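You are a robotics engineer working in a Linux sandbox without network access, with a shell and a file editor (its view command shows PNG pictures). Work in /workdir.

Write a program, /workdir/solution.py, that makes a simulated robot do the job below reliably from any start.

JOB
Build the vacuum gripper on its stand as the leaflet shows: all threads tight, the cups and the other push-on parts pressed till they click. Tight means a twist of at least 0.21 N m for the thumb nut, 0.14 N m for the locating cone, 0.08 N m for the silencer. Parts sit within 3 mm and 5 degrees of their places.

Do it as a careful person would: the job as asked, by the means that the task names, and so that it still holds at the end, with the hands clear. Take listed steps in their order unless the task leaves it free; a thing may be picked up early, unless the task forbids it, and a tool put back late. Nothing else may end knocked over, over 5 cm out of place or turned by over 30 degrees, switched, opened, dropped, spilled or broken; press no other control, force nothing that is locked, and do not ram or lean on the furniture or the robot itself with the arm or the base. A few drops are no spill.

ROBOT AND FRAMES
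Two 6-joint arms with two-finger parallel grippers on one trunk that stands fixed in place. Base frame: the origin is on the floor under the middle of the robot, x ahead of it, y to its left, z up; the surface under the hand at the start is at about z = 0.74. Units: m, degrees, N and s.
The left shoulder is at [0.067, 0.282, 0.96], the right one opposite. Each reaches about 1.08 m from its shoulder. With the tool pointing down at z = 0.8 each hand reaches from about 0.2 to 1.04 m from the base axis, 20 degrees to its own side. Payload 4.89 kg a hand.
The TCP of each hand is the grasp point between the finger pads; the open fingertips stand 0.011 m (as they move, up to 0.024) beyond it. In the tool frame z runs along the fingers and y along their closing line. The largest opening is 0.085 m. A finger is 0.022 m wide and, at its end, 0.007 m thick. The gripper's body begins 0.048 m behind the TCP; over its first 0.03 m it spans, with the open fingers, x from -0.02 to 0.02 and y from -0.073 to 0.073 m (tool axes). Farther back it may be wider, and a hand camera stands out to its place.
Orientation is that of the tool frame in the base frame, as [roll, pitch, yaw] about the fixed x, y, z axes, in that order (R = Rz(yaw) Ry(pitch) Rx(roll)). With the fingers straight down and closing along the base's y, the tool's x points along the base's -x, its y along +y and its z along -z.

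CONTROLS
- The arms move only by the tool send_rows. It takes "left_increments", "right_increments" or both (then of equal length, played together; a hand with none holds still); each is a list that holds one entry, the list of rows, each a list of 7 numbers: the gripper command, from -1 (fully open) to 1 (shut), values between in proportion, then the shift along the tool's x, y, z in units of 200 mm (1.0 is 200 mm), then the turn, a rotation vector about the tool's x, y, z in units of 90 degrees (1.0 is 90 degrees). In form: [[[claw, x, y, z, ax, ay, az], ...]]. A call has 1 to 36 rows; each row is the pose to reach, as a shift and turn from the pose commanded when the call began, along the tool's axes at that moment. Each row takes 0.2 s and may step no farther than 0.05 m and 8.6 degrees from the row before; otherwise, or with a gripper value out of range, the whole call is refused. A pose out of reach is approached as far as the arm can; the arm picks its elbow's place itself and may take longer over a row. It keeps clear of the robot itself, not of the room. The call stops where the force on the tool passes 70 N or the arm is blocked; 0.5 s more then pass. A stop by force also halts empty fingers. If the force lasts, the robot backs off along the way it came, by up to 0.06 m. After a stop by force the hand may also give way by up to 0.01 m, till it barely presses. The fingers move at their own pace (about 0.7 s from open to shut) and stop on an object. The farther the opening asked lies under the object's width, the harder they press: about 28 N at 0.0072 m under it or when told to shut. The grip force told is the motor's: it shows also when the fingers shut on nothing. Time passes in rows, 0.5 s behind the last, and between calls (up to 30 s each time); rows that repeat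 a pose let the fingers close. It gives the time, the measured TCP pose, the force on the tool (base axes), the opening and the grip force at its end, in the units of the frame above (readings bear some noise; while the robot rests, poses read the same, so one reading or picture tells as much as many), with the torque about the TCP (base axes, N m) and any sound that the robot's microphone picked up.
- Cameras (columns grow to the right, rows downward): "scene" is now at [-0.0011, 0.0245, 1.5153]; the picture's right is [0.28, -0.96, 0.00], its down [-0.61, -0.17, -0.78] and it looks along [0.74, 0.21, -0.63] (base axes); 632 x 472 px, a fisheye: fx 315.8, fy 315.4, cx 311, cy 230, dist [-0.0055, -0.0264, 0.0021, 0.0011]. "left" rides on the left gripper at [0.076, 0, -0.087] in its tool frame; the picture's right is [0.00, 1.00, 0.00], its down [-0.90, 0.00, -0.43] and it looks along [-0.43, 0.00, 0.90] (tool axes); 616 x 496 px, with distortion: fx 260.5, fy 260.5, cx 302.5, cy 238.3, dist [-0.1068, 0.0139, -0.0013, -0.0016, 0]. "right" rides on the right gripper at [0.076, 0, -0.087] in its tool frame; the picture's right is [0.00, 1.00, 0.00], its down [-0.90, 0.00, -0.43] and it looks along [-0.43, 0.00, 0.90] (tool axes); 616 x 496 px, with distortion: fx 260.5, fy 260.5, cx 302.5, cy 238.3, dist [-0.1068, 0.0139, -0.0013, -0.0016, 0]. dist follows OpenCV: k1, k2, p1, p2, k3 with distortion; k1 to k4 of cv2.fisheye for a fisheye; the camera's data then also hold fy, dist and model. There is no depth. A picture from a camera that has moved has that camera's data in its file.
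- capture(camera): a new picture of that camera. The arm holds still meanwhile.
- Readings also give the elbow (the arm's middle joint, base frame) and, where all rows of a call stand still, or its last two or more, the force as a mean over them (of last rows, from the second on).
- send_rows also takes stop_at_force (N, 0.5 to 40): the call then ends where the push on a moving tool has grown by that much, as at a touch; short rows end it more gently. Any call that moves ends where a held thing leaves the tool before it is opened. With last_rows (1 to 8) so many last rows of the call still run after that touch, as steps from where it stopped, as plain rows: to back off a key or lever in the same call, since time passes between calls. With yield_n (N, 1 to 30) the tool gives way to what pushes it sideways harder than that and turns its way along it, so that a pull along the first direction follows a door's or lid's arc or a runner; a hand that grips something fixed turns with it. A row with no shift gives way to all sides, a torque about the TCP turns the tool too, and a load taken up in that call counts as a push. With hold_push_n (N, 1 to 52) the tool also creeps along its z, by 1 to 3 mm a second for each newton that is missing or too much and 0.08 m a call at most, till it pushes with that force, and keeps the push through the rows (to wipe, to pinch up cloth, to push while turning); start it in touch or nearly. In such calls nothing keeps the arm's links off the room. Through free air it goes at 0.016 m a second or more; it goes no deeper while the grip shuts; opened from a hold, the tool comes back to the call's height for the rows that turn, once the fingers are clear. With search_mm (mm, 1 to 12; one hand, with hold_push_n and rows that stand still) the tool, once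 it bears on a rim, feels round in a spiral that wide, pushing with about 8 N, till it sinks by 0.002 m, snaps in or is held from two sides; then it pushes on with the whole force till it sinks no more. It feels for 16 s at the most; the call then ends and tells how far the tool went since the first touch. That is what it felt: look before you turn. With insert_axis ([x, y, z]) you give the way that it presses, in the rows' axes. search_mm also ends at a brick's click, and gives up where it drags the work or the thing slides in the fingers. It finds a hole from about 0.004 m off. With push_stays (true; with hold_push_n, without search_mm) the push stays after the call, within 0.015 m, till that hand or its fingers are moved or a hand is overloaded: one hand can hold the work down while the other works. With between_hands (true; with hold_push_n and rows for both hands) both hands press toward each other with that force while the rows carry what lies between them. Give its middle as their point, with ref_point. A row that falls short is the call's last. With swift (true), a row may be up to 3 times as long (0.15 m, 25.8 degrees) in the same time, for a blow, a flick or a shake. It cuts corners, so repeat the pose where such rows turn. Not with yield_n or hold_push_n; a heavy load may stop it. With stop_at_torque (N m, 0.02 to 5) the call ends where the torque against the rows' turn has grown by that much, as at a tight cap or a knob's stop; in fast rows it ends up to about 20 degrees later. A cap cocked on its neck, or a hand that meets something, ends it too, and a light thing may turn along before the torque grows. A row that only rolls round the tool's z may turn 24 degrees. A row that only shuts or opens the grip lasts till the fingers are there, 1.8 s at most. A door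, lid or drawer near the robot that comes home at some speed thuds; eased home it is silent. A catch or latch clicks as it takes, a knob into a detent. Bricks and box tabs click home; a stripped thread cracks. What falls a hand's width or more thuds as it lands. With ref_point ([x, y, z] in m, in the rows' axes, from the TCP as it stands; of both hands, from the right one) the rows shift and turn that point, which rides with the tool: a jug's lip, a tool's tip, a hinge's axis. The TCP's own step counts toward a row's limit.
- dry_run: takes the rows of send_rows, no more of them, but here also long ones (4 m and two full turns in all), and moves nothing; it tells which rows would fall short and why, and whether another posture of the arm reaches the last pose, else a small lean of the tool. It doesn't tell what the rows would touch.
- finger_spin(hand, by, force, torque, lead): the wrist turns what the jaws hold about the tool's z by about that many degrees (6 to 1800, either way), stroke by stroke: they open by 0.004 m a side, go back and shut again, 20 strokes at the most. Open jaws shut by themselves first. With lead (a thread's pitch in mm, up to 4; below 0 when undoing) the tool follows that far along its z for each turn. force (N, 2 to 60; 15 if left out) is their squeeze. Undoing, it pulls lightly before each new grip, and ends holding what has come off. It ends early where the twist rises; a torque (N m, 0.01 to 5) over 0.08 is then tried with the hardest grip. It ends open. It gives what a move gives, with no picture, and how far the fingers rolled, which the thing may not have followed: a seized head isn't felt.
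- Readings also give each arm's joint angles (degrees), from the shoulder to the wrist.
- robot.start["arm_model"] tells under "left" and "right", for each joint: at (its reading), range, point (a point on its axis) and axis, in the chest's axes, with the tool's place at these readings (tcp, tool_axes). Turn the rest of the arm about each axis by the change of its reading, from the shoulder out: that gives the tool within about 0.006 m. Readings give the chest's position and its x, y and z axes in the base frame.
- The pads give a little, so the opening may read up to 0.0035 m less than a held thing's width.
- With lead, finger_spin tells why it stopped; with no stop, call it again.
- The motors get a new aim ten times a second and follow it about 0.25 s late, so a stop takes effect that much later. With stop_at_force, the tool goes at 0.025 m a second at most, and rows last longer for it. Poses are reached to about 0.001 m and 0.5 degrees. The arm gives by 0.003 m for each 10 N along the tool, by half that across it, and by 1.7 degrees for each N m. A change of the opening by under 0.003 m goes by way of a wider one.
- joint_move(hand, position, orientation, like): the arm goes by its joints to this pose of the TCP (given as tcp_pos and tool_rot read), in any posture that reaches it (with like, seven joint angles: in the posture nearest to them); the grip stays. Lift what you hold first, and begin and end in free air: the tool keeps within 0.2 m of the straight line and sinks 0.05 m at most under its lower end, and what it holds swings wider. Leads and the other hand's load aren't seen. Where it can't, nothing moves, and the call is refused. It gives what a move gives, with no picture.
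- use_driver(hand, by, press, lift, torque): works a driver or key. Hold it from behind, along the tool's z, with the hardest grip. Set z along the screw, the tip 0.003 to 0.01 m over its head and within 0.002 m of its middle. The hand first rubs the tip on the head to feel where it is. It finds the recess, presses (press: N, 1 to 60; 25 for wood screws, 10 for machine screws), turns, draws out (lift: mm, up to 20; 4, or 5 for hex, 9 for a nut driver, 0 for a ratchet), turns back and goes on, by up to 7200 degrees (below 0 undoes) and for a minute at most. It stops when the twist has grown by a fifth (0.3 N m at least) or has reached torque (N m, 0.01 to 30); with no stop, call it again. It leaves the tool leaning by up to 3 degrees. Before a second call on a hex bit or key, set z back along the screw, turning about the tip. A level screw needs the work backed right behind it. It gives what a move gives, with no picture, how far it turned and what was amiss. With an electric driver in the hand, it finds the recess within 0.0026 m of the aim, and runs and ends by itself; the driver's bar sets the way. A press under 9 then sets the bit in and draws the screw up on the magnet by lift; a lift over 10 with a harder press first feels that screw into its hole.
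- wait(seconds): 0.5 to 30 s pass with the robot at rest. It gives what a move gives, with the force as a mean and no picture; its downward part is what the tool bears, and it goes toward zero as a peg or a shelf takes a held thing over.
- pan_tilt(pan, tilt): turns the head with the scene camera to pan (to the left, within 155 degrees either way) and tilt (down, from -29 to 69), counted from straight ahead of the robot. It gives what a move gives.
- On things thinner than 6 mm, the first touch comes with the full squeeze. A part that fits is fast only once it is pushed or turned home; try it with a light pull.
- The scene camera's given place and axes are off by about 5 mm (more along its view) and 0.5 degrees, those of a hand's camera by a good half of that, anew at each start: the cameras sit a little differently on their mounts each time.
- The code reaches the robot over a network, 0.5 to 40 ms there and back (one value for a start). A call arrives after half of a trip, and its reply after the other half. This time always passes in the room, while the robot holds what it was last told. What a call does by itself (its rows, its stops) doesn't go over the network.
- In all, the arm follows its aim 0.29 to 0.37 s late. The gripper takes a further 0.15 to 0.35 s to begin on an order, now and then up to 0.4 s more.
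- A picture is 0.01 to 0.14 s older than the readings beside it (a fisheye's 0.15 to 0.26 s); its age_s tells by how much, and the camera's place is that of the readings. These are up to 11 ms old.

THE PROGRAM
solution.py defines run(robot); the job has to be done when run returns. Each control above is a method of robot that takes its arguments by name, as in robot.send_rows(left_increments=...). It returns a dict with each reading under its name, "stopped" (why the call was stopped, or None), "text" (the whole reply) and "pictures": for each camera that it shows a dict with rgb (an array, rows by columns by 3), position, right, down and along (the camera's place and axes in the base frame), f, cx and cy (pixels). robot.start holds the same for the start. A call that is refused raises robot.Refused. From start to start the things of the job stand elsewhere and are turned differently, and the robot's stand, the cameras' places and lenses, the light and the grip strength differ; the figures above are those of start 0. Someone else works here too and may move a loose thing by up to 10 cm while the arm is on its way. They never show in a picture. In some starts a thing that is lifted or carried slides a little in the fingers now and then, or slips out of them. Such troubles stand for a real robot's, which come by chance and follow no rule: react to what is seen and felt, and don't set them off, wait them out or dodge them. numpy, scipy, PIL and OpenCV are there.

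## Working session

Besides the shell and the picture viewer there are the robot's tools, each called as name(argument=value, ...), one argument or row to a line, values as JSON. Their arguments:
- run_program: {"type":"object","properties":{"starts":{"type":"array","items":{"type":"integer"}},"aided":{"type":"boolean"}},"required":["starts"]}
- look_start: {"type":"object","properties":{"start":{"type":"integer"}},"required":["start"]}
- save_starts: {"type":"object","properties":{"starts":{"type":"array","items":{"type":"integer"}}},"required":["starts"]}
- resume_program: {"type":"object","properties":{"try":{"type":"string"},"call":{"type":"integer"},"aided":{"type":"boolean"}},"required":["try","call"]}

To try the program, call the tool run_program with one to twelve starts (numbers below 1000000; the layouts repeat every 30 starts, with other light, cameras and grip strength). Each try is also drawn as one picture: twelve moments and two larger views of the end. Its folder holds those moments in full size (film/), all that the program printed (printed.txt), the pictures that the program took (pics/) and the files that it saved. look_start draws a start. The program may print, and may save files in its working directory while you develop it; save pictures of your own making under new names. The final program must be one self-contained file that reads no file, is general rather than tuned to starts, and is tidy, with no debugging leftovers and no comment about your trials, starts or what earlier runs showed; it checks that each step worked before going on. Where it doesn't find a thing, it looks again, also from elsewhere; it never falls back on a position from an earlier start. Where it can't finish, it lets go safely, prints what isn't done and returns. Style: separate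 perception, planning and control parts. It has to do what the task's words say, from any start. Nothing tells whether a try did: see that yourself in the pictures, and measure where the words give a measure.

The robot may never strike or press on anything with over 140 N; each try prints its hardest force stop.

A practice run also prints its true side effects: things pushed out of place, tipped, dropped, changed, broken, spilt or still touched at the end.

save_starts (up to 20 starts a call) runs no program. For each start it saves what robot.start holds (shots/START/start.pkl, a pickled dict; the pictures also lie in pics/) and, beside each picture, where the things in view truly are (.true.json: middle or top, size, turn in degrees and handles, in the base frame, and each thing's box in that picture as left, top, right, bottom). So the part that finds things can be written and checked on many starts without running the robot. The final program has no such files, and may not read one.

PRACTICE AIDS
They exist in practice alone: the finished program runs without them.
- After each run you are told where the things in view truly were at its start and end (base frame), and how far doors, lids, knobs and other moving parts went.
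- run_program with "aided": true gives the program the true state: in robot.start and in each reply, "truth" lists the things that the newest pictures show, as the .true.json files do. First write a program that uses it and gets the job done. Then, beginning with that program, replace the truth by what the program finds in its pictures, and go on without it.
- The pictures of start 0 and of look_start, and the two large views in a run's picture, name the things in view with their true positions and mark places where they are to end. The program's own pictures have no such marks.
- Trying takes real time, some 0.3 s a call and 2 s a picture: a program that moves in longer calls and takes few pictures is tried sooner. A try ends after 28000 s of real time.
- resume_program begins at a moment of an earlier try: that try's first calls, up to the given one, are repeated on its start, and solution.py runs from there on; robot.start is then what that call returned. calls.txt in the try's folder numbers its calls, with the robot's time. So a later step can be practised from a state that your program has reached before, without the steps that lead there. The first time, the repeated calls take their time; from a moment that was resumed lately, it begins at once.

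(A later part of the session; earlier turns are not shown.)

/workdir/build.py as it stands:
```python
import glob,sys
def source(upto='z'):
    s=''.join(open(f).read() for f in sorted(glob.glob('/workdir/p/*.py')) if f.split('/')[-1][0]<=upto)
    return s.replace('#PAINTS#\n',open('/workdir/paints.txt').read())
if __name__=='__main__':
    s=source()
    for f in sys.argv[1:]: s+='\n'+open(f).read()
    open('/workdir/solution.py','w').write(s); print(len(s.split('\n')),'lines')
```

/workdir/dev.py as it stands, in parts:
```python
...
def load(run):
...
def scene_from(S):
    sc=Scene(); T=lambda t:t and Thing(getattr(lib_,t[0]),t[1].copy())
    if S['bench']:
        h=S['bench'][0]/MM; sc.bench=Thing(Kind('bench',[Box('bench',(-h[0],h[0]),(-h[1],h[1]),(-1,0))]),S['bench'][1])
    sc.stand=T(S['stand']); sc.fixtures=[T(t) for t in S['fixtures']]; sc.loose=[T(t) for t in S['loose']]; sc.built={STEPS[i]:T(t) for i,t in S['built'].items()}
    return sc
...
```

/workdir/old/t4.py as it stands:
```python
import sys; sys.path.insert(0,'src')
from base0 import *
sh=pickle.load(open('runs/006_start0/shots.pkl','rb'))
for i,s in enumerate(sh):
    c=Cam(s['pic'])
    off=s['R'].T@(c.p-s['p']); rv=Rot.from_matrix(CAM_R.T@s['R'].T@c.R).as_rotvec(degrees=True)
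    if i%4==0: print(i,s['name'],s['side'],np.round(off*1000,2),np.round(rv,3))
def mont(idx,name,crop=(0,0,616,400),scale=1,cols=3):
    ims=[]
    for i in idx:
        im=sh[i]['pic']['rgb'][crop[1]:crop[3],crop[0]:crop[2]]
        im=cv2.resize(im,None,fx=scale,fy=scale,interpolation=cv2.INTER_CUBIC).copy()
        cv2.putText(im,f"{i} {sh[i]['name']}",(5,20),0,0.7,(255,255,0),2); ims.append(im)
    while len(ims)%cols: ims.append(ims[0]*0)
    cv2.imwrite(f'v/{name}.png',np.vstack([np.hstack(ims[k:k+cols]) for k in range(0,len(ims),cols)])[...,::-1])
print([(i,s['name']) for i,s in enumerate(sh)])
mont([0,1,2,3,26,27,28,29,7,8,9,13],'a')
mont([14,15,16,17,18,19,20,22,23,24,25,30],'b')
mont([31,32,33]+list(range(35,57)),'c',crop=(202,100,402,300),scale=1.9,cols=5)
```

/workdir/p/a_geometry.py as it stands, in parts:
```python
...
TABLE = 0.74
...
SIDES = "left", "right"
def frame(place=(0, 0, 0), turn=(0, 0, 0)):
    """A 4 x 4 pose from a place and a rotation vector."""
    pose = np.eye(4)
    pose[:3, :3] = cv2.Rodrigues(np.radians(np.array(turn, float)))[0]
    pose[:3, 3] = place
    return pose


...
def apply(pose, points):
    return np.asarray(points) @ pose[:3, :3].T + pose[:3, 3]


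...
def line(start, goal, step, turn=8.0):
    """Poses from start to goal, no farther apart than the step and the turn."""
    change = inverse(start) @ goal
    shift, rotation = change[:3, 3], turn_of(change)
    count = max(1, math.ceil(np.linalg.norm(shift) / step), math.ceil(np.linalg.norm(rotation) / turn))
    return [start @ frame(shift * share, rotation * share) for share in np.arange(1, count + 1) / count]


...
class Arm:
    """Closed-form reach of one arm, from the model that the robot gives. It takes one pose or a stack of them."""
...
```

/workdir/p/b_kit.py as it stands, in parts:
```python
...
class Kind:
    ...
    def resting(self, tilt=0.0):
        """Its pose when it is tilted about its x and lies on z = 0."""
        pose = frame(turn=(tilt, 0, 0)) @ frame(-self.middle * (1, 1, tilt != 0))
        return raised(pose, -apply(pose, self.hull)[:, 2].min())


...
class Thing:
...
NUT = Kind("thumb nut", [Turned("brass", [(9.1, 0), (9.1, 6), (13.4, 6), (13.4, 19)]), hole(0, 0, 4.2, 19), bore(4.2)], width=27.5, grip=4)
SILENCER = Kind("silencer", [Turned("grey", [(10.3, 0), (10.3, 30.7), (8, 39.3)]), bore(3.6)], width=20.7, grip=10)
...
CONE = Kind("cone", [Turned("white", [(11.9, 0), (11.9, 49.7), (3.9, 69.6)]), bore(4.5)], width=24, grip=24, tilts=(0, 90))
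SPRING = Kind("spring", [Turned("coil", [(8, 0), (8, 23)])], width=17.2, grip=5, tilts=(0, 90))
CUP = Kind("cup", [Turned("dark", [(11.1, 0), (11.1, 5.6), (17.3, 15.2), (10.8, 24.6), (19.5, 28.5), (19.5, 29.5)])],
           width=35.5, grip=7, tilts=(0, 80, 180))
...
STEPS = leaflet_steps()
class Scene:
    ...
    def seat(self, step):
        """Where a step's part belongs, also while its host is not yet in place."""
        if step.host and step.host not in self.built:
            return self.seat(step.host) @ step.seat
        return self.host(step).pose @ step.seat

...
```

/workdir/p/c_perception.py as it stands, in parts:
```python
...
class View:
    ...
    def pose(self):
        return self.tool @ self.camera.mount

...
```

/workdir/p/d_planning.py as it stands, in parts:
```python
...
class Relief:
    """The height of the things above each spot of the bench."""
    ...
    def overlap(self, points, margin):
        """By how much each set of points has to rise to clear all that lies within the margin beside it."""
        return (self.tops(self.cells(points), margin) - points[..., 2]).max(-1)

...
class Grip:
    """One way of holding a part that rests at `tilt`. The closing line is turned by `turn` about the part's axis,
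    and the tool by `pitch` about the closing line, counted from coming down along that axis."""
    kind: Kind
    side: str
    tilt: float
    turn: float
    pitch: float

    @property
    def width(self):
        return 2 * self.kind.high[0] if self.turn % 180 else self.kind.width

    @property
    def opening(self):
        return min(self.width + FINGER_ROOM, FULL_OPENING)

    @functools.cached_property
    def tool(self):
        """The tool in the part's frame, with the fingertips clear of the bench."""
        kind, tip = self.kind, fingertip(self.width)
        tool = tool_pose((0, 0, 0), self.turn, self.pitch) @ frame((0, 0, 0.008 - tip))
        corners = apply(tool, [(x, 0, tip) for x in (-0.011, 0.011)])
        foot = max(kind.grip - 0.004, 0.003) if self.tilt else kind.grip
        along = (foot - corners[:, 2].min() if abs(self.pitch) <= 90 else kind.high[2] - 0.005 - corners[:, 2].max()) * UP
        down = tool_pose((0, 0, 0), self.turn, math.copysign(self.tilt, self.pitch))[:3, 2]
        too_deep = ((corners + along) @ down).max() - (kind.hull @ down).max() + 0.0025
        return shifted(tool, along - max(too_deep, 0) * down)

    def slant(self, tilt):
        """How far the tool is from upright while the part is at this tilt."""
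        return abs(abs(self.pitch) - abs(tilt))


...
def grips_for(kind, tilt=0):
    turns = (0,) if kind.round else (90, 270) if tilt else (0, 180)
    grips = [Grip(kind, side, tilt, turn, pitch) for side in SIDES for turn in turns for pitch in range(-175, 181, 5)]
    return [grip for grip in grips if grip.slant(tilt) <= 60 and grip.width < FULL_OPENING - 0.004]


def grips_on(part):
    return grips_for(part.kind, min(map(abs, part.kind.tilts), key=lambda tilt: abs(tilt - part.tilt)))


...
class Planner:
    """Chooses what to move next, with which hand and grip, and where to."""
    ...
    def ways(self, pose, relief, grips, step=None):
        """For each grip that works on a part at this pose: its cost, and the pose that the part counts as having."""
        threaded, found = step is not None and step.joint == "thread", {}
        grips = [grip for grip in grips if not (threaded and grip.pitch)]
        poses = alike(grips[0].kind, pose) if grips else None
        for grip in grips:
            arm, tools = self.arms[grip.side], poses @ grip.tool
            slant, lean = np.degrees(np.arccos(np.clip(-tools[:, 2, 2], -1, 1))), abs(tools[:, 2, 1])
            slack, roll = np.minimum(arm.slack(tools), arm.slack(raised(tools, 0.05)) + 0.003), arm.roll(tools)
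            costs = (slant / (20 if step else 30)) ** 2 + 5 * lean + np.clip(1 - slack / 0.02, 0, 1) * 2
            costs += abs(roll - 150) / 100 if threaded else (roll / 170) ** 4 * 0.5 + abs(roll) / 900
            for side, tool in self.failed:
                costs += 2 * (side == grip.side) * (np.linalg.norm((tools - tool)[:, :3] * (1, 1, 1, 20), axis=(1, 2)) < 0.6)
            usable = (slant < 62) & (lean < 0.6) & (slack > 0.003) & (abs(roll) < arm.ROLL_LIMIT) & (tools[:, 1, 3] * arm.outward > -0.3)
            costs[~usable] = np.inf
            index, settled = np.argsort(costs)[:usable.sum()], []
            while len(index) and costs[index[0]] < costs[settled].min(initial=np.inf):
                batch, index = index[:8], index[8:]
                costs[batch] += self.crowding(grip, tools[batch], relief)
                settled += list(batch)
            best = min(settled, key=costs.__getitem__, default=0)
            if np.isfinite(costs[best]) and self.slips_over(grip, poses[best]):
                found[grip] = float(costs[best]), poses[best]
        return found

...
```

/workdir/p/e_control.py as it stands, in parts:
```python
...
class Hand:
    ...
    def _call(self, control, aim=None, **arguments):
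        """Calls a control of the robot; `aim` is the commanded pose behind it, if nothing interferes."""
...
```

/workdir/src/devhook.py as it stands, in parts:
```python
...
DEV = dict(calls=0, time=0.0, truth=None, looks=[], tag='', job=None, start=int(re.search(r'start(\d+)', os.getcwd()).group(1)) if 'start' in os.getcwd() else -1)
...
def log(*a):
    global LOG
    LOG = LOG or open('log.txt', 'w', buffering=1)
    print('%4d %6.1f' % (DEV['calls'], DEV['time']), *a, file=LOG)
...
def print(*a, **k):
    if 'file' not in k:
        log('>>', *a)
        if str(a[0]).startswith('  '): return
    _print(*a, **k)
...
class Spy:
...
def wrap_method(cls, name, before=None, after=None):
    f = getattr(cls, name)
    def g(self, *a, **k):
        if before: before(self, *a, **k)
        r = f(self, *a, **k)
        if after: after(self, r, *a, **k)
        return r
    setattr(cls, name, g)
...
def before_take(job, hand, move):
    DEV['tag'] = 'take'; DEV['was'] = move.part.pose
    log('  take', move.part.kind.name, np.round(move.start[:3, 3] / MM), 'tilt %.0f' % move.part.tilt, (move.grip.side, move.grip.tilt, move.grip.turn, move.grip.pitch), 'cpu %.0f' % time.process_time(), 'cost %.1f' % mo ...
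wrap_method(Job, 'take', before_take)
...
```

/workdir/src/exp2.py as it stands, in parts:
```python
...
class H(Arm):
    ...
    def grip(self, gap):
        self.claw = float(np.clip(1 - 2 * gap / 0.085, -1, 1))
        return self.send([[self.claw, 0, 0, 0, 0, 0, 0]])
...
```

```bash
cd /workdir && python - <<'E'
import cv2,numpy as np
cv2.imwrite('v/a.png',np.vstack([cv2.imread(f'v/route{n}.png') for n in (33,46)]))
E
(python t4.py 32,35,40 f > o1.txt 2>&1 &) ; python t4.py 43,49,57 f > o2.txt 2>&1; sleep 20; cat o1.txt o2.txt | cut -c1-150
```

```text
43 35 moves, cpu 103 routes 15 risk 59.0 rows 696 ejec:l30>0 cone:r0>0 thum:l5>0 thum:r15>0 spri:l5>0 spri:r0>0 beam:l-5 cros:l5 cros:l0 
  [thumb nut 90 at 0.96,-0.20] thum:r100>90 thum:r45>0 thum:r0 
  [thumb nut 180 at 0.66,-0.18] STUCK:left thumb nut 
  [ejector 180 at 0.86,0.26] STUCK:ejector 
  [silencer 180 at 0.67,-0.32] STUCK:silencer 
  [filter 90 at 0.68,-0.08] filt:l-55>0 filt:l0 
  [plug 180 at 0.69,0.01] STUCK:plug 
  [sensor 180 at 0.84,0.20] STUCK:sensor 
  [cone 90 at 0.87,-0.29] cone:r-90>90 cone:r-45>0 cone:r0 
  [cone 90 at 0.93,0.13] STUCK:left cone 
  [spring 90 at 0.77,-0.26] spri:r125>90 spri:r-45>0 spri:r0 
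  [spring 90 at 0.96,0.18] spri:l45>0 spri:l20 
  [spring 90 at 0.70,-0.05] spri:l35>0 spri:l10 
  [spring 90 at 0.80,-0.12] STUCK:spring 2 on the left cross arm 
  [cup 180 at 0.98,-0.24] cup:r-135>80 cup:r40>0 cup:r5 
  [cup 80 at 0.78,-0.20] cup:r40>0 cup:l20 
  [cup 180 at 0.78,0.25] cup:l125>80 cup:l45>0 cup:l10 
  [cup 180 at 0.91,-0.26] cup:r-135>80(3s) cup:r-40>0 cup:r10
49 40 moves, cpu 65 routes 18 risk 72.7 rows 844 filt:r0>0 thum:r20>0 spri:l5>0 beam:l0 cros:l10 cros:l0 
  [thumb nut 90 at 0.83,-0.32] thum:r-90>90 thum:r-45>0 thum:r0 
  [thumb nut 90 at 0.85,-0.39] thum:r-60>0 thum:r0>0 thum:l0 
  [ejector 180 at 0.93,-0.37] ejec:r130>90 ejec:r45>0 ejec:r-15 
  [silencer 90 at 0.86,0.21] sile:l-45>0 sile:l0 
  [filter 90 at 0.74,-0.36] filt:r-90>90 filt:r-45>0 filt:r5 
  [plug 90 at 0.96,-0.02] STUCK:plug 
  [sensor 90 at 1.00,-0.26] STUCK:sensor 
  [cone 90 at 0.84,0.25] cone:l45>0 cone:r0 
  [cone 90 at 0.71,0.22] cone:l45>0 cone:l0 
  [spring 90 at 0.90,0.14] spri:r20 
  [spring 90 at 0.97,-0.35] spri:r-45>0 spri:l0 
  [spring 90 at 0.94,0.02] spri:l0 
  [spring 90 at 0.80,-0.34] spri:r45>0 spri:l30 
  [cup 80 at 0.68,-0.23] cup:r40>0 cup:r20 
  [cup 80 at 0.84,-0.21] cup:r80>80 cup:r40>0 cup:r0 
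  [cup 80 at 0.73,-0.29] cup:r-40>0 cup:r5 
  [cup 180 at 0.99,0.13] cup:l-135>80(4s) cup:l-40>0 cup:l10
57 36 moves, cpu 158 routes 17 risk 57.0 rows 695 sile:l5>0 spri:l0>0 spri:l5>0 beam:l-5 cros:l0 cros:l0 
  [thumb nut 90 at 0.82,0.19] thum:r25>0 thum:l0 
  [thumb nut 180 at 0.79,-0.29] spri:l-5>0(12s) cone:r0>0(11s) STUCK:left thumb nut 
  [ejector 180 at 0.82,0.26] STUCK:ejector 
  [silencer 180 at 0.88,-0.35] STUCK:silencer 
  [filter 90 at 0.99,0.01] STUCK:filter 
  [plug 180 at 0.89,-0.23] cup:r5>0(12s) cup:r0>0(12s) cup:l0>0(12s) STUCK:plug 
  [sensor 90 at 0.92,-0.35] sens:r-50>0 sens:r10 
  [cone 90 at 0.99,-0.05] cone:r0 
  [cone 90 at 0.98,0.01] STUCK:left cone 
  [spring 90 at 0.71,0.09] spri:l45>0 spri:r35 
  [spring 90 at 0.89,-0.29] spri:r-55>0 spri:r0 
  [spring 90 at 0.71,-0.19] spri:r45>0 spri:l-5 
  [spring 90 at 0.73,0.23] spri:l-45>0 spri:l5 
  [cup 180 at 0.87,-0.22] cup:r-135>80(5s) cup:r-40>0 cup:r30 
  [cup 180 at 0.80,-0.28] cup:r-135>80 cup:r-40>0 cup:r0 
  [cup 180 at 0.91,-0.35] cup:r-135>80(3s) cup:r45>0 cup:r20 
  [cup 180 at 0.75,0.17] cup:l125>80 cup:l40>0 cup:l5
```

View /workdir/v/a.png

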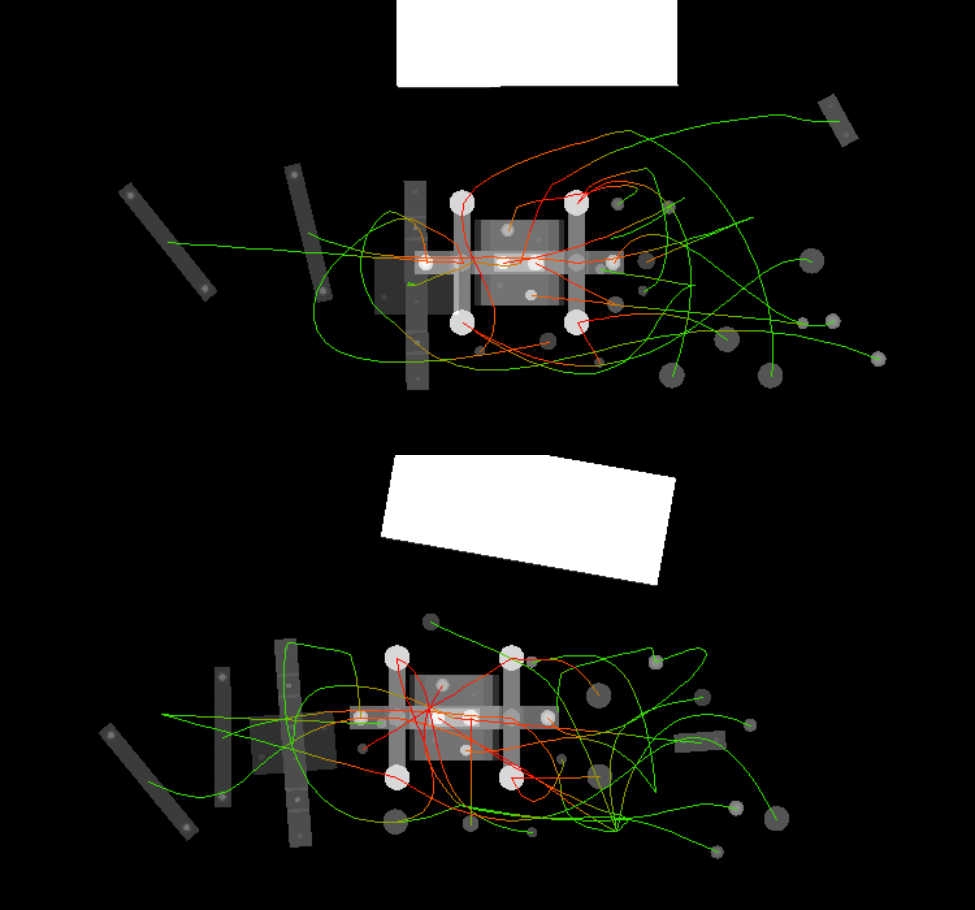

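```bash
cd /workdir && python - <<'E'
s=open('/workdir/p/d_planning.py').read()
s=s.replace('''    and the tool by `pitch` about the closing line, counted from coming down along that axis."""''','''    and the tool by `pitch` about the closing line, counted from coming down along that axis.
    A `shallow` grip on a lying part leaves the hand room to lean."""''')
s=s.replace('''    pitch: float

    @property
    def width''','''    pitch: float
    shallow: bool = False

    @property
    def width''')
s=s.replace('''math.copysign(self.tilt, self.pitch))[:3, 2]
        too_deep = ((corners + along) @ down).max() - (kind.hull @ down).max() + 0.0025
''','''math.copysign(min(self.tilt, 90), self.pitch))[:3, 2]
        deepest = kind.middle @ down + 0.0035 if self.shallow else (kind.hull @ down).max() - 0.0025
        too_deep = ((corners + along) @ down).max() - deepest
''')
s=s.replace('''    return [grip for grip in grips if grip.slant(tilt)''','''    if kind.round and tilt % 180:
        grips += [Grip(kind, side, tilt, 0, pitch, True) for side in SIDES for pitch in range(-120, 121, 10) if abs(pitch) >= 60]
    return [grip for grip in grips if grip.slant(tilt)''')
s=s.replace("** 2 + 5 * lean + np.clip","** 2 + 5 * lean + 3 * grip.shallow + np.clip")
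open('/workdir/p/d_planning.py','w').write(s)
E
cat > t5.py <<'E'
from dev import *
name=sys.argv[1]
S,st=pickle.load(open(f'v/scene{name}.pkl','rb')); sc=scene_from(S); arms={s:Arm(st,s) for s in SIDES}; pl=Planner(arms,sc); sc.loose=[]
for step in STEPS[:14]: sc.built[step]=Thing(step.kind,sc.seat(step))
R=Relief(sc.things); rng=np.random.default_rng(0)
im=cv2.cvtColor(np.clip((R.heights-TABLE)*1500,0,255).astype(np.uint8),cv2.COLOR_GRAY2BGR); im=cv2.resize(im,None,fx=2,fy=2); n=[0,0,0]
for k in range(260):
    kind=[SPRING,CUP,CONE,NUT,SILENCER][k%5]; place=np.array([rng.uniform(.7,1.1),sc.stand.pose[1,3]+rng.uniform(-.3,.3),TABLE])
    t=Thing(kind,frame(place,(0,0,rng.uniform(0,360)))@kind.resting(kind.tilts[1]))
    if Relief(sc.fixtures+[sc.stand]).overlap(t.footprint,0.002)>0: continue
    w=pl.ways(t.pose,R,grips_on(t)); c=0 if any(not g.shallow for g in w) else 1 if w else 2; n[c]+=1
    P=[tuple(((p[:2]-Relief.CORNER)/Relief.CELL*2).astype(int)[::-1].tolist()) for p in apply(t.pose,[(0,0,0),(0,0,kind.high[2])])]
    cv2.line(im,*P,[(0,200,0),(0,220,255),(0,0,255)][c],3)
y=int((sc.stand.pose[1,3]+.95)*1000); cv2.imwrite(f'v/route{name}.png',im[370:850,y-340:y+340][::-1,::-1]); print(n)
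E
(python t5.py 32 > o1.txt 2>&1 &) ; python t5.py 57 > o2.txt 2>&1; sleep 8; cat o1.txt o2.txt; python - <<'E'
import cv2,numpy as np
cv2.imwrite('/workdir/v/a.png',np.hstack([cv2.imread(f'/workdir/v/route{n}.png') for n in (32,57)]))
E
```

```text
[106, 12, 93]
[110, 13, 105]
```

View /workdir/v/a.png

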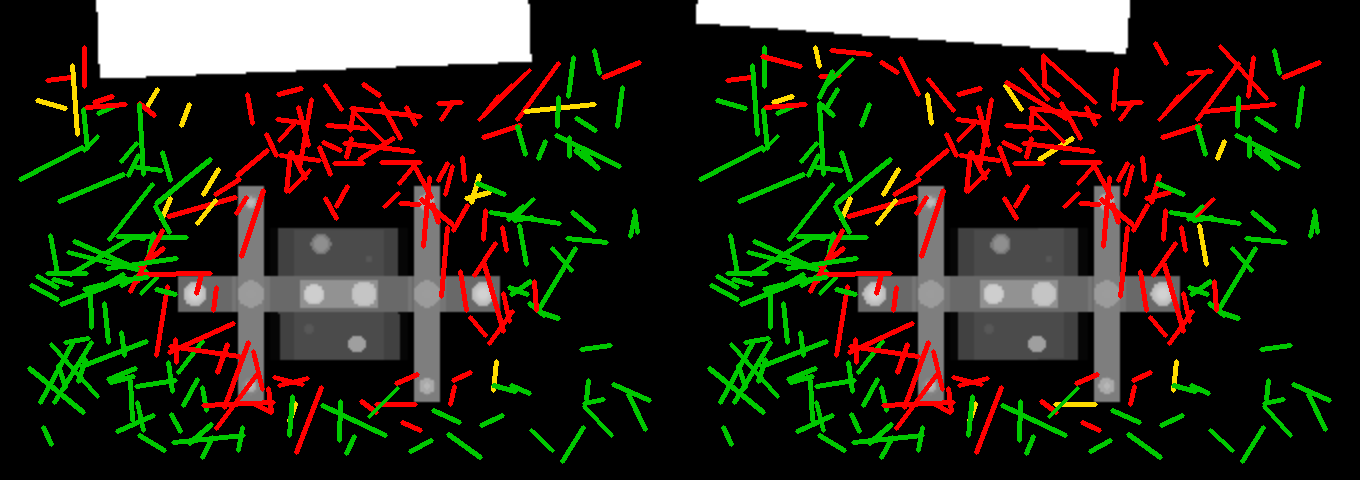

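```bash
cd /workdir
cat > src/exp_noise.py <<'E'

def noise(job, hand, step):
    if step.kind is NUT and not DEV.get('noise'):
        DEV['noise'] = 1
        for s in (0.5, 4):
            log('NOISE', s, [hand._call(hand.robot.wait, hand.aim, seconds=s)[hand.side + '_moment'][2] for _ in range(10)])
wrap_method(Job, 'inspect', noise)
E
python build.py src/devhook.py src/exp_noise.py && python -c "import solution"
```

```text
2030 lines
```

run_program(
  starts=[61,65,67,63],
  aided=true,
)

```text
start 61: the program ran to its end; ended at 9486 s after 6718 calls; force stops 0; side effects: none; picture: runs/025_start61/film.png
truly, at the start (base frame, m): gripper beam middle [0.865, 0.3, 0.766], turned -2.0 degrees; cross arm middle [0.989, 0.405, 0.766], turned -89.0 degrees; coil spring middle [0.732, 0.043, 0.752], turned 114.0 degrees; coil spring middle [0.849, 0.191, 0.752], turned -125.0 degrees; cross arm middle [0.826, 0.513, 0.766], turned 86.0 degrees; coil spring middle [0.961, 0.175, 0.752], turned 178.0 degrees; coil spring middle [0.749, -0.414, 0.752], turned -168.0 degrees; thumb nut middle [0.67, -0.358, 0.75], turned -6.0 degrees; locating cone middle [0.895, -0.347, 0.775], turned -74.0 degrees; bellows cup middle [0.888, -0.101, 0.755], turned -176.0 degrees; bellows cup middle [1.119, -0.35, 0.755], turned 112.0 degrees; thumb nut middle [0.85, -0.298, 0.75], turned 139.0 degrees; locating cone middle [0.727, -0.234, 0.775], turned -152.0 degrees; bellows cup middle [1.053, -0.231, 0.755], turned -167.0 degrees; bellows cup middle [0.814, -0.504, 0.755], turned 147.0 degrees; vacuum ejector middle [0.959, -0.519, 0.759], turned -65.0 degrees
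truly, at the end (base frame, m): gripper beam middle [0.855, 0.05, 0.811], turned -90.0 degrees; cross arm middle [0.855, -0.038, 0.837], turned -90.0 degrees; coil spring middle [0.763, -0.038, 0.843], turned 133.0 degrees; coil spring middle [0.764, 0.139, 0.843], turned -134.0 degrees; cross arm middle [0.856, 0.138, 0.837], turned 90.0 degrees; coil spring middle [0.946, -0.039, 0.843], turned -111.0 degrees; coil spring middle [0.948, 0.137, 0.843], turned 64.0 degrees; thumb nut middle [0.855, 0.138, 0.835], turned 150.0 degrees; locating cone middle [0.856, 0.194, 0.846], turned 96.0 degrees; bellows cup middle [0.763, -0.038, 0.87], turned -156.0 degrees; bellows cup middle [0.764, 0.139, 0.87], turned 135.0 degrees; thumb nut middle [0.854, -0.038, 0.835], turned -109.0 degrees; locating cone middle [0.854, -0.094, 0.846], turned -14.0 degrees; bellows cup middle [0.947, -0.038, 0.87], turned -162.0 degrees; bellows cup middle [0.948, 0.138, 0.87], turned 88.0 degrees; vacuum ejector middle [0.855, 0.05, 0.83], turned -90.0 degrees
Taking stock again, because the cross arm has left the fingers.
Taking stock again, because the right thumb nut did not get tight.
Taking stock again, because the right thumb nut did not get tight.
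Taking stock again, because the right thumb nut did not get tight.
Taking stock again, because the right thumb nut did not get tight.
Taking stock again, because the right thumb nut did not get tight.
Taking stock again, because the right thumb nut did not get tight.
Taking stock again, because the right thumb nut did not get tight.
Taking stock again, because the right thumb nut did not get tight.
Taking stock again, because the right thumb nut did not get tight.
Taking stock again, because the right thumb nut did not get tight.
Taking stock again, because the right thumb nut did not get tight.
Taking stock again, because the right thumb nut did not get tight.
Taking stock again, because the right thumb nut did not get tight.
Taking stock again, because the right thumb nut did not get tight.
Taking stock again, because the left thumb nut did not get tight.
Taking stock again, because the left thumb nut did not get tight.
Taking stock again, because the left thumb nut did not get tight.
Taking stock again, because the left thumb nut did not get tight.
Taking stock again, because the left thumb nut did not get tight.
Taking stock again, because the left thumb nut did not get tight.
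Taking stock again, because the silencer is not where it was.
Taking stock again, because a part was heard to pop off.
Taking stock again, because a part was heard to pop off.
Taking stock again, because the cup has left the fingers.
The gripper is built.

start 65: the program ran to its end; ended at 10208 s after 7344 calls; force stops 0; side effects: none; picture: runs/025_start65/film.png
truly, at the start (base frame, m): gripper beam middle [0.889, 0.329, 0.766], turned -1.0 degrees; cross arm middle [0.849, 0.464, 0.766], turned -106.0 degrees; coil spring middle [0.777, -0.041, 0.752], turned -123.0 degrees; coil spring middle [0.667, -0.141, 0.752], turned -169.0 degrees; cross arm middle [0.914, 0.586, 0.766], turned -88.0 degrees; coil spring middle [0.762, -0.293, 0.752], turned 142.0 degrees; coil spring middle [0.7, 0.0, 0.752], turned -118.0 degrees; thumb nut middle [0.851, -0.334, 0.75], turned -169.0 degrees; locating cone middle [0.91, -0.339, 0.775], turned -13.0 degrees; bellows cup middle [0.677, -0.227, 0.755], turned -141.0 degrees; bellows cup middle [0.834, -0.022, 0.755], turned 120.0 degrees; thumb nut middle [0.847, -0.251, 0.75], turned -169.0 degrees; locating cone middle [0.661, -0.093, 0.775], turned 100.0 degrees; bellows cup middle [1.052, -0.409, 0.755], turned 140.0 degrees; bellows cup middle [0.664, -0.292, 0.755], turned -79.0 degrees; vacuum ejector middle [0.976, -0.182, 0.759], turned 128.0 degrees
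truly, at the end (base frame, m): gripper beam middle [0.855, 0.1, 0.811], turned -90.0 degrees; cross arm middle [0.854, 0.012, 0.837], turned -91.0 degrees; coil spring middle [0.763, 0.013, 0.843], turned -146.0 degrees; coil spring middle [0.947, 0.188, 0.843], turned -140.0 degrees; cross arm middle [0.855, 0.188, 0.837], turned -90.0 degrees; coil spring middle [0.762, 0.188, 0.843], turned 178.0 degrees; coil spring middle [0.946, 0.011, 0.843], turned -115.0 degrees; thumb nut middle [0.855, 0.188, 0.835], turned -48.0 degrees; locating cone middle [0.855, 0.244, 0.846], turned 175.0 degrees; bellows cup middle [0.946, 0.011, 0.87], turned -113.0 degrees; bellows cup middle [0.762, 0.014, 0.87], turned 125.0 degrees; thumb nut middle [0.854, 0.012, 0.835], turned -45.0 degrees; locating cone middle [0.854, -0.044, 0.846], turned -109.0 degrees; bellows cup middle [0.763, 0.188, 0.87], turned -177.0 degrees; bellows cup middle [0.947, 0.188, 0.87], turned -43.0 degrees; vacuum ejector middle [0.855, 0.1, 0.83], turned -90.0 degrees
Taking stock again, because the left cross arm is not seen on its seat.
Taking stock again, because the right thumb nut did not get tight.
Taking stock again, because the right thumb nut did not get tight.
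Taking stock again, because the right thumb nut did not get tight.
Taking stock again, because the right thumb nut did not get tight.
Taking stock again, because the right thumb nut did not get tight.
Taking stock again, because the right thumb nut did not get tight.
Taking stock again, because the right thumb nut did not get tight.
Taking stock again, because the left thumb nut did not get tight.
Taking stock again, because the left thumb nut did not get tight.
Taking stock again, because the left thumb nut did not get tight.
Taking stock again, because the left thumb nut did not get tight.
Taking stock again, because the left thumb nut did not get tight.
Taking stock again, because the left thumb nut did not get tight.
Taking stock again, because the left thumb nut did not get tight.
Taking stock again, because the left thumb nut did not get tight.
Taking stock again, because the left thumb nut did not get tight.
Taking stock again, because the left thumb nut did not get tight.
Taking stock again, because the left thumb nut did not get tight.
Taking stock again, because the left thumb nut did not get tight.
Taking stock again, because the left thumb nut did not get tight.
Taking stock again, because the left thumb nut did not get tight.
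Taking stock again, because the left thumb nut did not get tight.
Taking stock again, because the left thumb nut did not get tight.
Taking stock again, because the left thumb nut did not get tight.
Taking stock again, because a part was heard to pop off.
Taking stock again, because the cup has left the fingers.
The gripper is built.

start 67: the program ran to its end; ended at 9385 s after 6753 calls; force stops 0; side effects: none; picture: runs/025_start67/film.png
truly, at the start (base frame, m): gripper beam middle [0.839, 0.375, 0.766], turned 9.0 degrees; cross arm middle [0.787, 0.512, 0.766], turned 88.0 degrees; coil spring middle [0.697, 0.049, 0.752], turned 101.0 degrees; coil spring middle [0.642, 0.047, 0.752], turned -83.0 degrees; cross arm middle [0.822, 0.627, 0.766], turned 72.0 degrees; coil spring middle [0.754, 0.07, 0.752], turned -3.0 degrees; coil spring middle [0.811, 0.012, 0.752], turned 4.0 degrees; thumb nut middle [0.803, -0.216, 0.75], turned 166.0 degrees; locating cone middle [0.807, -0.291, 0.775], turned -86.0 degrees; bellows cup middle [0.738, 0.197, 0.755], turned -150.0 degrees; bellows cup middle [0.916, -0.122, 0.755], turned -173.0 degrees; thumb nut middle [0.908, -0.247, 0.75], turned 33.0 degrees; locating cone middle [0.784, -0.122, 0.775], turned 35.0 degrees; bellows cup middle [0.977, -0.158, 0.755], turned -37.0 degrees; bellows cup middle [0.728, -0.074, 0.755], turned 178.0 degrees; vacuum ejector middle [0.84, -0.052, 0.759], turned 168.0 degrees
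truly, at the end (base frame, m): gripper beam middle [0.855, 0.15, 0.811], turned -90.0 degrees; cross arm middle [0.854, 0.062, 0.837], turned 89.0 degrees; coil spring middle [0.697, 0.049, 0.752], turned 101.0 degrees; coil spring middle [0.642, 0.047, 0.752], turned -83.0 degrees; cross arm middle [0.856, 0.238, 0.837], turned 90.0 degrees; coil spring middle [0.78, -0.02, 0.752], turned 27.0 degrees; coil spring middle [0.841, -0.081, 0.752], turned 18.0 degrees; thumb nut middle [0.854, 0.062, 0.835], turned -33.0 degrees; locating cone middle [0.807, -0.291, 0.775], turned -86.0 degrees; bellows cup middle [0.738, 0.197, 0.755], turned -150.0 degrees; bellows cup middle [0.916, -0.122, 0.755], turned -173.0 degrees; thumb nut middle [0.855, 0.238, 0.835], turned 164.0 degrees; locating cone middle [0.784, -0.122, 0.775], turned 35.0 degrees; bellows cup middle [0.977, -0.158, 0.755], turned -37.0 degrees; bellows cup middle [0.728, -0.074, 0.755], turned 178.0 degrees; vacuum ejector middle [0.721, -0.18, 0.759], turned 180.0 degrees
Taking stock again, because the beam has left the fingers.
Taking stock again, because the right thumb nut did not get tight.
Taking stock again, because the right thumb nut did not get tight.
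Taking stock again, because the right thumb nut did not get tight.
Taking stock again, because the right thumb nut did not get tight.
Taking stock again, because the right thumb nut did not get tight.
Taking stock again, because the right thumb nut did not get tight.
Taking stock again, because the right thumb nut did not get tight.
Taking stock again, because the right thumb nut did not get tight.
Taking stock again, because the right thumb nut did not get tight.
Taking stock again, because the right thumb nut did not get tight.
Taking stock again, because the right thumb nut did not get tight.
Taking stock again, because the right thumb nut did not get tight.
Taking stock again, because the right thumb nut did not get tight.
Taking stock again, because the right thumb nut did not get tight.
Taking stock again, because the right thumb nut did not get tight.
Taking stock again, because the right thumb nut did not get tight.
Taking stock again, because the right thumb nut did not get tight.
Taking stock again, because the left thumb nut did not get tight.
Taking stock again, because the left thumb nut did not get tight.
Taking stock again, because the left thumb nut did not get tight.
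Taking stock again, because the left thumb nut did not get tight.
Taking stock again, because the left thumb nut did not get tight.
Taking stock again, because the left thumb nut did not get tight.
Taking stock again, because the left thumb nut did not get tight.
Taking stock again, because the left thumb nut did not get tight.
Taking stock again, because the left thumb nut did not get tight.
Taking stock again, because the left thumb nut did not get tight.
Taking stock again, because the left thumb nut did not get tight.
Taking stock again, because the left thumb nut did not get tight.
Taking stock again, because the left thumb nut did not get tight.
Stopping, because too many things went wrong.
Not done: left thumb nut, ejector, silencer, filter, plug, sensor, right cone, left cone, spring 1 on the right cross arm, spring 2 on the right cross arm, spring 1 on the left cross arm, spring 2 on the left cross arm, cup 1 on the right cross arm, cup 2 on the right cross arm, cup 1 on the left cross arm, cup 2 on the left cross arm.

start 63: the program ran to its end; ended at 6691 s after 4040 calls; force stops 0; side effects: none; picture: runs/025_start63/film.png
truly, at the start (base frame, m): gripper beam middle [0.82, 0.108, 0.766], turned 1.0 degrees; cross arm middle [0.901, 0.274, 0.766], turned 104.0 degrees; coil spring middle [0.719, 0.011, 0.752], turned 74.0 degrees; coil spring middle [0.811, -0.24, 0.752], turned -98.0 degrees; cross arm middle [0.887, 0.491, 0.766], turned -51.0 degrees; coil spring middle [0.701, -0.174, 0.752], turned -144.0 degrees; thumb nut middle [0.734, -0.094, 0.75], turned 93.0 degrees; locating cone middle [0.707, -0.602, 0.775], turned 127.0 degrees; bellows cup middle [0.857, -0.5, 0.755], turned -74.0 degrees; bellows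 cup middle [0.681, -0.285, 0.755], turned -169.0 degrees; thumb nut middle [0.857, -0.245, 0.75], turned -85.0 degrees; locating cone middle [0.765, -0.532, 0.775], turned -94.0 degrees; bellows cup middle [0.737, -0.369, 0.755], turned 32.0 degrees; bellows cup middle [0.681, -0.436, 0.755], turned -51.0 degrees; vacuum ejector middle [1.073, -0.541, 0.759], turned -151.0 degrees; silencer middle [0.894, -0.192, 0.76], turned 164.0 degrees
truly, at the end (base frame, m): gripper beam middle [0.855, -0.05, 0.811], turned -91.0 degrees; cross arm middle [0.853, -0.138, 0.837], turned 88.0 degrees; coil spring middle [0.719, 0.011, 0.752], turned 74.0 degrees; coil spring middle [0.811, -0.24, 0.752], turned -98.0 degrees; cross arm middle [0.856, 0.038, 0.837], turned -91.0 degrees; coil spring middle [0.701, -0.174, 0.752], turned -144.0 degrees; thumb nut middle [0.856, 0.038, 0.835], turned -151.0 degrees; locating cone middle [0.707, -0.602, 0.775], turned 127.0 degrees; bellows cup middle [0.857, -0.5, 0.755], turned -74.0 degrees; bellows cup middle [0.681, -0.285, 0.755], turned -169.0 degrees; thumb nut middle [0.854, -0.138, 0.835], turned 104.0 degrees; locating cone middle [0.765, -0.532, 0.775], turned -94.0 degrees; bellows cup middle [0.737, -0.369, 0.755], turned 32.0 degrees; bellows cup middle [0.681, -0.436, 0.755], turned -51.0 degrees; vacuum ejector middle [0.855, -0.05, 0.83], turned -90.0 degrees; silencer middle [0.855, -0.025, 0.859], turned -19.0 degrees
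Taking stock again, because the silencer is not where it was.
Taking stock again, because the left thumb nut did not get tight.
Taking stock again, because the left thumb nut did not get tight.
Taking stock again, because the left thumb nut did not get tight.
Taking stock again, because a part was heard to pop off.
Taking stock again, because a part was heard to pop off.
Taking stock again, because a part was heard to pop off.
Taking stock again, because a part was heard to pop off.
Taking stock again, because a part was heard to pop off.
Taking stock again, because a part was heard to pop off.
Taking stock again, because a part was heard to pop off.
Taking stock again, because a part was heard to pop off.
Taking stock again, because a part was heard to pop off.
Taking stock again, because a part was heard to pop off.
Taking stock again, because a part was heard to pop off.
Taking stock again, because a part was heard to pop off.
Taking stock again, because a part was heard to pop off.
Taking stock again, because a part was heard to pop off.
Taking stock again, because a part was heard to pop off.
Taking stock again, because a part was heard to pop off.
Taking stock again, because a part was heard to pop off.
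Taking stock again, because a part was heard to pop off.
Taking stock again, because a part was heard to pop off.
Taking stock again, because a part was heard to pop off.
Taking stock again, because a part was heard to pop off.
Taking stock again, because a part was heard to pop off.
Taking stock again, because a part was heard to pop off.
Taking stock again, because a part was heard to pop off.
Taking stock again, because a part was heard to pop off.
Taking stock again, because a part was heard to pop off.
Taking stock again, because a part was heard to pop off.
Stopping, because too many things went wrong.
Not done: ejector, silencer, filter, plug, sensor, right cone, left cone, spring 1 on the right cross arm, spring 2 on the right cross arm, spring 1 on the left cross arm, spring 2 on the left cross arm, cup 1 on the right cross arm, cup 2 on the right cross arm, cup 1 on the left cross arm, cup 2 on the left cross arm.
```

```bash
cd /workdir; tail -qn1 runs/025*/log.txt; grep -h NOISE runs/025*/log.txt | cut -c1-120; sed -i "s/'cpu %.0f' % time.process_time(), 'cost/'cost/" src/devhook.py; grep -n "screw" runs/025_start67/log.txt | head -3; cat > tw.py <<'E'
import sys,re
for run in sys.argv[1:]:
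    out=[];name='';n=0
    for l in open(f'/workdir/runs/{run}/log.txt'):
        if 'STEP' in l: name=l.split('STEP')[1].split('cpu')[0].strip()
        if l.strip().endswith('screw'): out.append('\n%s %s:'%(l.split()[0],name)); on=True
        elif not out or not on: continue
        elif 'let_go' in l or l.strip().endswith('inspect'): on=False
        elif 'finger_spin' in l: out.append('spin'+re.search(r'rolled: (\d+)',l).group(1))
        elif 'twist' in l.split()[2]: out.append('<%s>'%l.split()[-1])
        elif m:=re.search(r' m (\S+) g (\S+) N (\S+)',l):
            if float(m.group(3))>3: out.append(str(round(float(m.group(1))*100)))
            else: out.append('o')
        if 'pop' in l and on: out.append('POP')
    print(run,' '.join(out))
E
python tw.py 025_start67 | head -8 | cut -c1-420; python tw.py 025_start65 | tail -5 | cut -c1-420; python tw.py 025_start61 | tail -6 | cut -c1-420;  python tw.py 025_start63 | head -12 | cut -c1-420
```

```text
6718 9485.9 END cpu 471 mem 220
4040 6691.1 END cpu 504 mem 217
7344 10207.5 END cpu 490 mem 219
6753 9385.1 END cpu 482 mem 217
3859 5232.9 NOISE 0.5 [-0.02, 0.01, -0.02, -0.03, 0.03, 0.01, 0.02, -0.01, -0.01, 0.02]
3869 5278.0 NOISE 4 [-0.05, -0.01, -0.01, 0.01, 0.01, 0.01, -0.01, 0.04, 0.0, -0.01]
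 388  744.9 NOISE 0.5 [0.02, 0.02, -0.01, 0.03, -0.04, -0.01, 0.0, 0.0, 0.01, -0.02]
 398  790.1 NOISE 4 [0.01, -0.03, -0.02, -0.01, -0.03, 0.01, 0.02, 0.02, 0.0, 0.0]
2114 2961.1 NOISE 0.5 [0.0, 0.02, 0.0, 0.02, 0.02, 0.02, -0.01, 0.0, 0.05, 0.01]
2124 3006.1 NOISE 4 [0.01, 0.01, 0.07, -0.01, 0.02, 0.0, 0.0, -0.02, -0.01, 0.0]
3998 5582.9 NOISE 0.5 [0.02, 0.02, -0.02, 0.0, -0.03, 0.02, 0.01, 0.0, -0.03, 0.01]
4008 5628.3 NOISE 4 [-0.03, 0.01, 0.01, 0.01, 0.0, -0.01, 0.01, -0.03, 0.0, 0.0]
228: 296  517.3   screw
311: 494  913.2   screw
392: 718 1211.8   screw
025_start67 
296 right thumb nut: 6 8 7 3 o o o spin1080 spin750 o <0.001> -4 11 10 12 19 16 28 <0.093> 23 <0.101> 23 <0.069> 19 12 16 24 <0.076> 30 <0.117> 21 33 <0.131> 25 <0.101> <0.033> 
494 right thumb nut: o o spin0 o <-0.003> 2 23 <0.042> 15 7 11 21 <0.079> 33 <0.109> 33 <0.115> 31 <0.092> 22 <0.069> 18 17 21 <0.082> 26 <0.129> 21 <0.142> 40 <0.135> 28 <0.121> <0.07> 
718 right thumb nut: o o spin0 o <0.001> 1 29 <0.109> 31 <0.063> 23 <0.044> 14 14 14 22 <0.098> 38 <0.151> 31 <0.11> 30 <0.095> 8 17 20 29 <0.125> 37 <0.167> 38 <0.171> <0.15> 
934 right thumb nut: o o spin0 o <0.009> 3 43 <0.176> 35 <0.135> 12 16 11 13 19 25 <0.101> 28 <0.155> 31 <0.121> 28 <0.091> 17 11 24 <0.038> 28 <0.141> 35 <0.184> <0.147> 
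1142 right thumb nut: o o spin0 o <0.003> -1 32 <0.172> 42 <0.165> 25 <0.149> 16 21 13 13 17 34 <0.155> 29 <0.182> 28 <0.184> 26 <0.114> 17 13 21 34 <0.193> <0.111> 
1342 right thumb nut: o o spin0 o <0.01> 2 34 <0.143> 40 <0.185> 31 <0.126> 27 <0.075> 23 <0.049> 13 13 14 26 <0.141> 32 <0.185> 37 <0.169> 25 <0.12> 24 <0.088> 19 18 31 <0.16> <0.099> 
1566 right thumb nut: o o spin0 o <0.009> 5 25 <0.106> 35 <0.166> 26 <0.159> 22 <0.106> 29 <0.1> 24 <0.039> 13 4 18 28 <0.175> 32 <0.198> 26 <0.17> 22 <0.1> 17 13 28 <0.116> <0.07> 
6245 left thumb nut: o o spin0 o <-0.005> 0 16 22 <-0.003> 28 <0.067> 40 <0.178> 46 <0.194> 30 <0.081> 31 <0.004> 27 <0.054> 25 <0.004> 32 <0.124> 41 <0.171> 48 <0.288> o o 
6438 silencer: 2 1 4 o o o spin37 POP POP 
6542 silencer: 1 3 2 o o o spin409 o <0.005> 6 10 <0.047> 10 <0.059> 15 <0.033> 13 <0.069> 12 <0.036> 11 <0.021> 16 <0.012> 9 <0.037> 12 <0.042> 5 5 7 16 <0.061> 10 <0.069> 13 <0.017> 12 <0.025> 1 20 <-0.005> 22 <0.01> 11 <0.13> o o 
6805 right cone: 1 -1 5 o o o spin692 o o <-0.005> -2 12 16 <0.028> 19 <0.102> 23 <0.123> 21 <0.091> 24 <0.147> 24 <0.19> o o 
6917 left cone: -2 -2 0 o o o spin751 o <-0.008> 1 16 <0.014> 23 <0.072> 24 <0.098> 22 <0.183> o o
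5359 left thumb nut: o o spin0 o <0.003> -3 25 <-0.042> 31 <0.014> 36 <0.113> 44 <0.21> 54 <0.277> o o 
5586 silencer: -2 -3 3 o o o spin80 POP POP 
5691 silencer: -5 5 1 POP POP 
5793 silencer: o o spin338 o o <-0.0> 2 29 <0.046> 23 <0.03> 21 <0.026> 20 <0.052> 21 <-0.001> 20 <0.036> 22 <0.06> 24 <0.06> 23 <0.054> 21 <0.031> 21 <0.041> 16 <0.017> 20 <0.023> 24 <0.073> 27 <0.086> 24 <0.063> 2 31 <0.053> 31 <0.082> 29 <0.026> 25 <0.099> 25 <0.066> 35 <0.113> 35 <0.101> 35 <0.084> 27 <0.049> 30 <-0.011> 23 <0.028> 25 <0.075> 31 <0.141> o o 
6198 right cone: -2 -1 2 o o o spin770 o <0.001> 3 17 <0.14> 21 <0.165> 26 <0.205> o o 
6284 left cone: 1 4 3 o o o spin751 o <0.0> 5 14 19 <-0.058> 21 <-0.025> 23 <0.02> 28 <0.046> 24 <0.055> 44 <0.214> o o
025_start63 
280 right thumb nut: -1 3 4 o o o spin1080 spin773 o <0.001> -1 9 13 15 18 28 <0.088> 31 <0.039> 29 <0.025> 26 <-0.038> 29 <0.114> 39 <0.193> 47 <0.235> 44 <0.28> o o 
418 left thumb nut: 1 3 4 o o o spin1080 spin772 o <-0.002> 4 12 14 20 22 <0.052> 26 <0.08> 34 <0.117> 37 <0.142> 47 <0.158> 52 <0.18> 46 <0.151> 42 <0.16> 37 <0.105> 31 <0.077> 26 <0.016> 23 <0.016> 26 <0.08> <-0.019> 
664 left thumb nut: o o spin0 o <-0.011> -3 34 <0.029> 45 <0.127> 43 <0.161> 37 <0.166> 24 <0.051> 29 <0.012> 21 <-0.02> 36 <0.1> 32 <0.151> 48 <0.228> 55 <0.215> 43 <0.155> 39 <0.125> 26 <0.055> 26 <0.043> 21 <0.004> <-0.085> 
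930 left thumb nut: o o spin0 o <0.006> -5 21 32 <0.076> 43 <0.15> 43 <0.192> 42 <0.175> 37 <0.046> 33 <0.021> 29 <-0.072> 23 <0.04> 43 <0.21> 50 <0.234> 50 <0.261> 43 <0.186> 37 <0.191> 31 <0.083> 22 <0.06> <-0.04> 
1187 left thumb nut: o o spin0 o <0.005> 0 27 <-0.046> 25 <-0.022> 35 <0.005> 42 <0.14> 42 <0.16> 45 <0.151> 40 <0.131> 32 <0.003> 29 <0.07> 34 <0.112> 44 <0.214> 48 <0.327> o o 
1359 silencer: 0 0 0 o o o spin132 POP POP 
1465 silencer: -2 2 POP POP 
1566 silencer: o o spin82 POP POP 
1667 silencer: o o spin335 o o <0.001> -7 9 <0.022> 5 14 <0.014> -1 7 18 POP POP 
1807 silencer: o o spin0 POP POP 
1908 silencer: o o spin0 POP POP 
```

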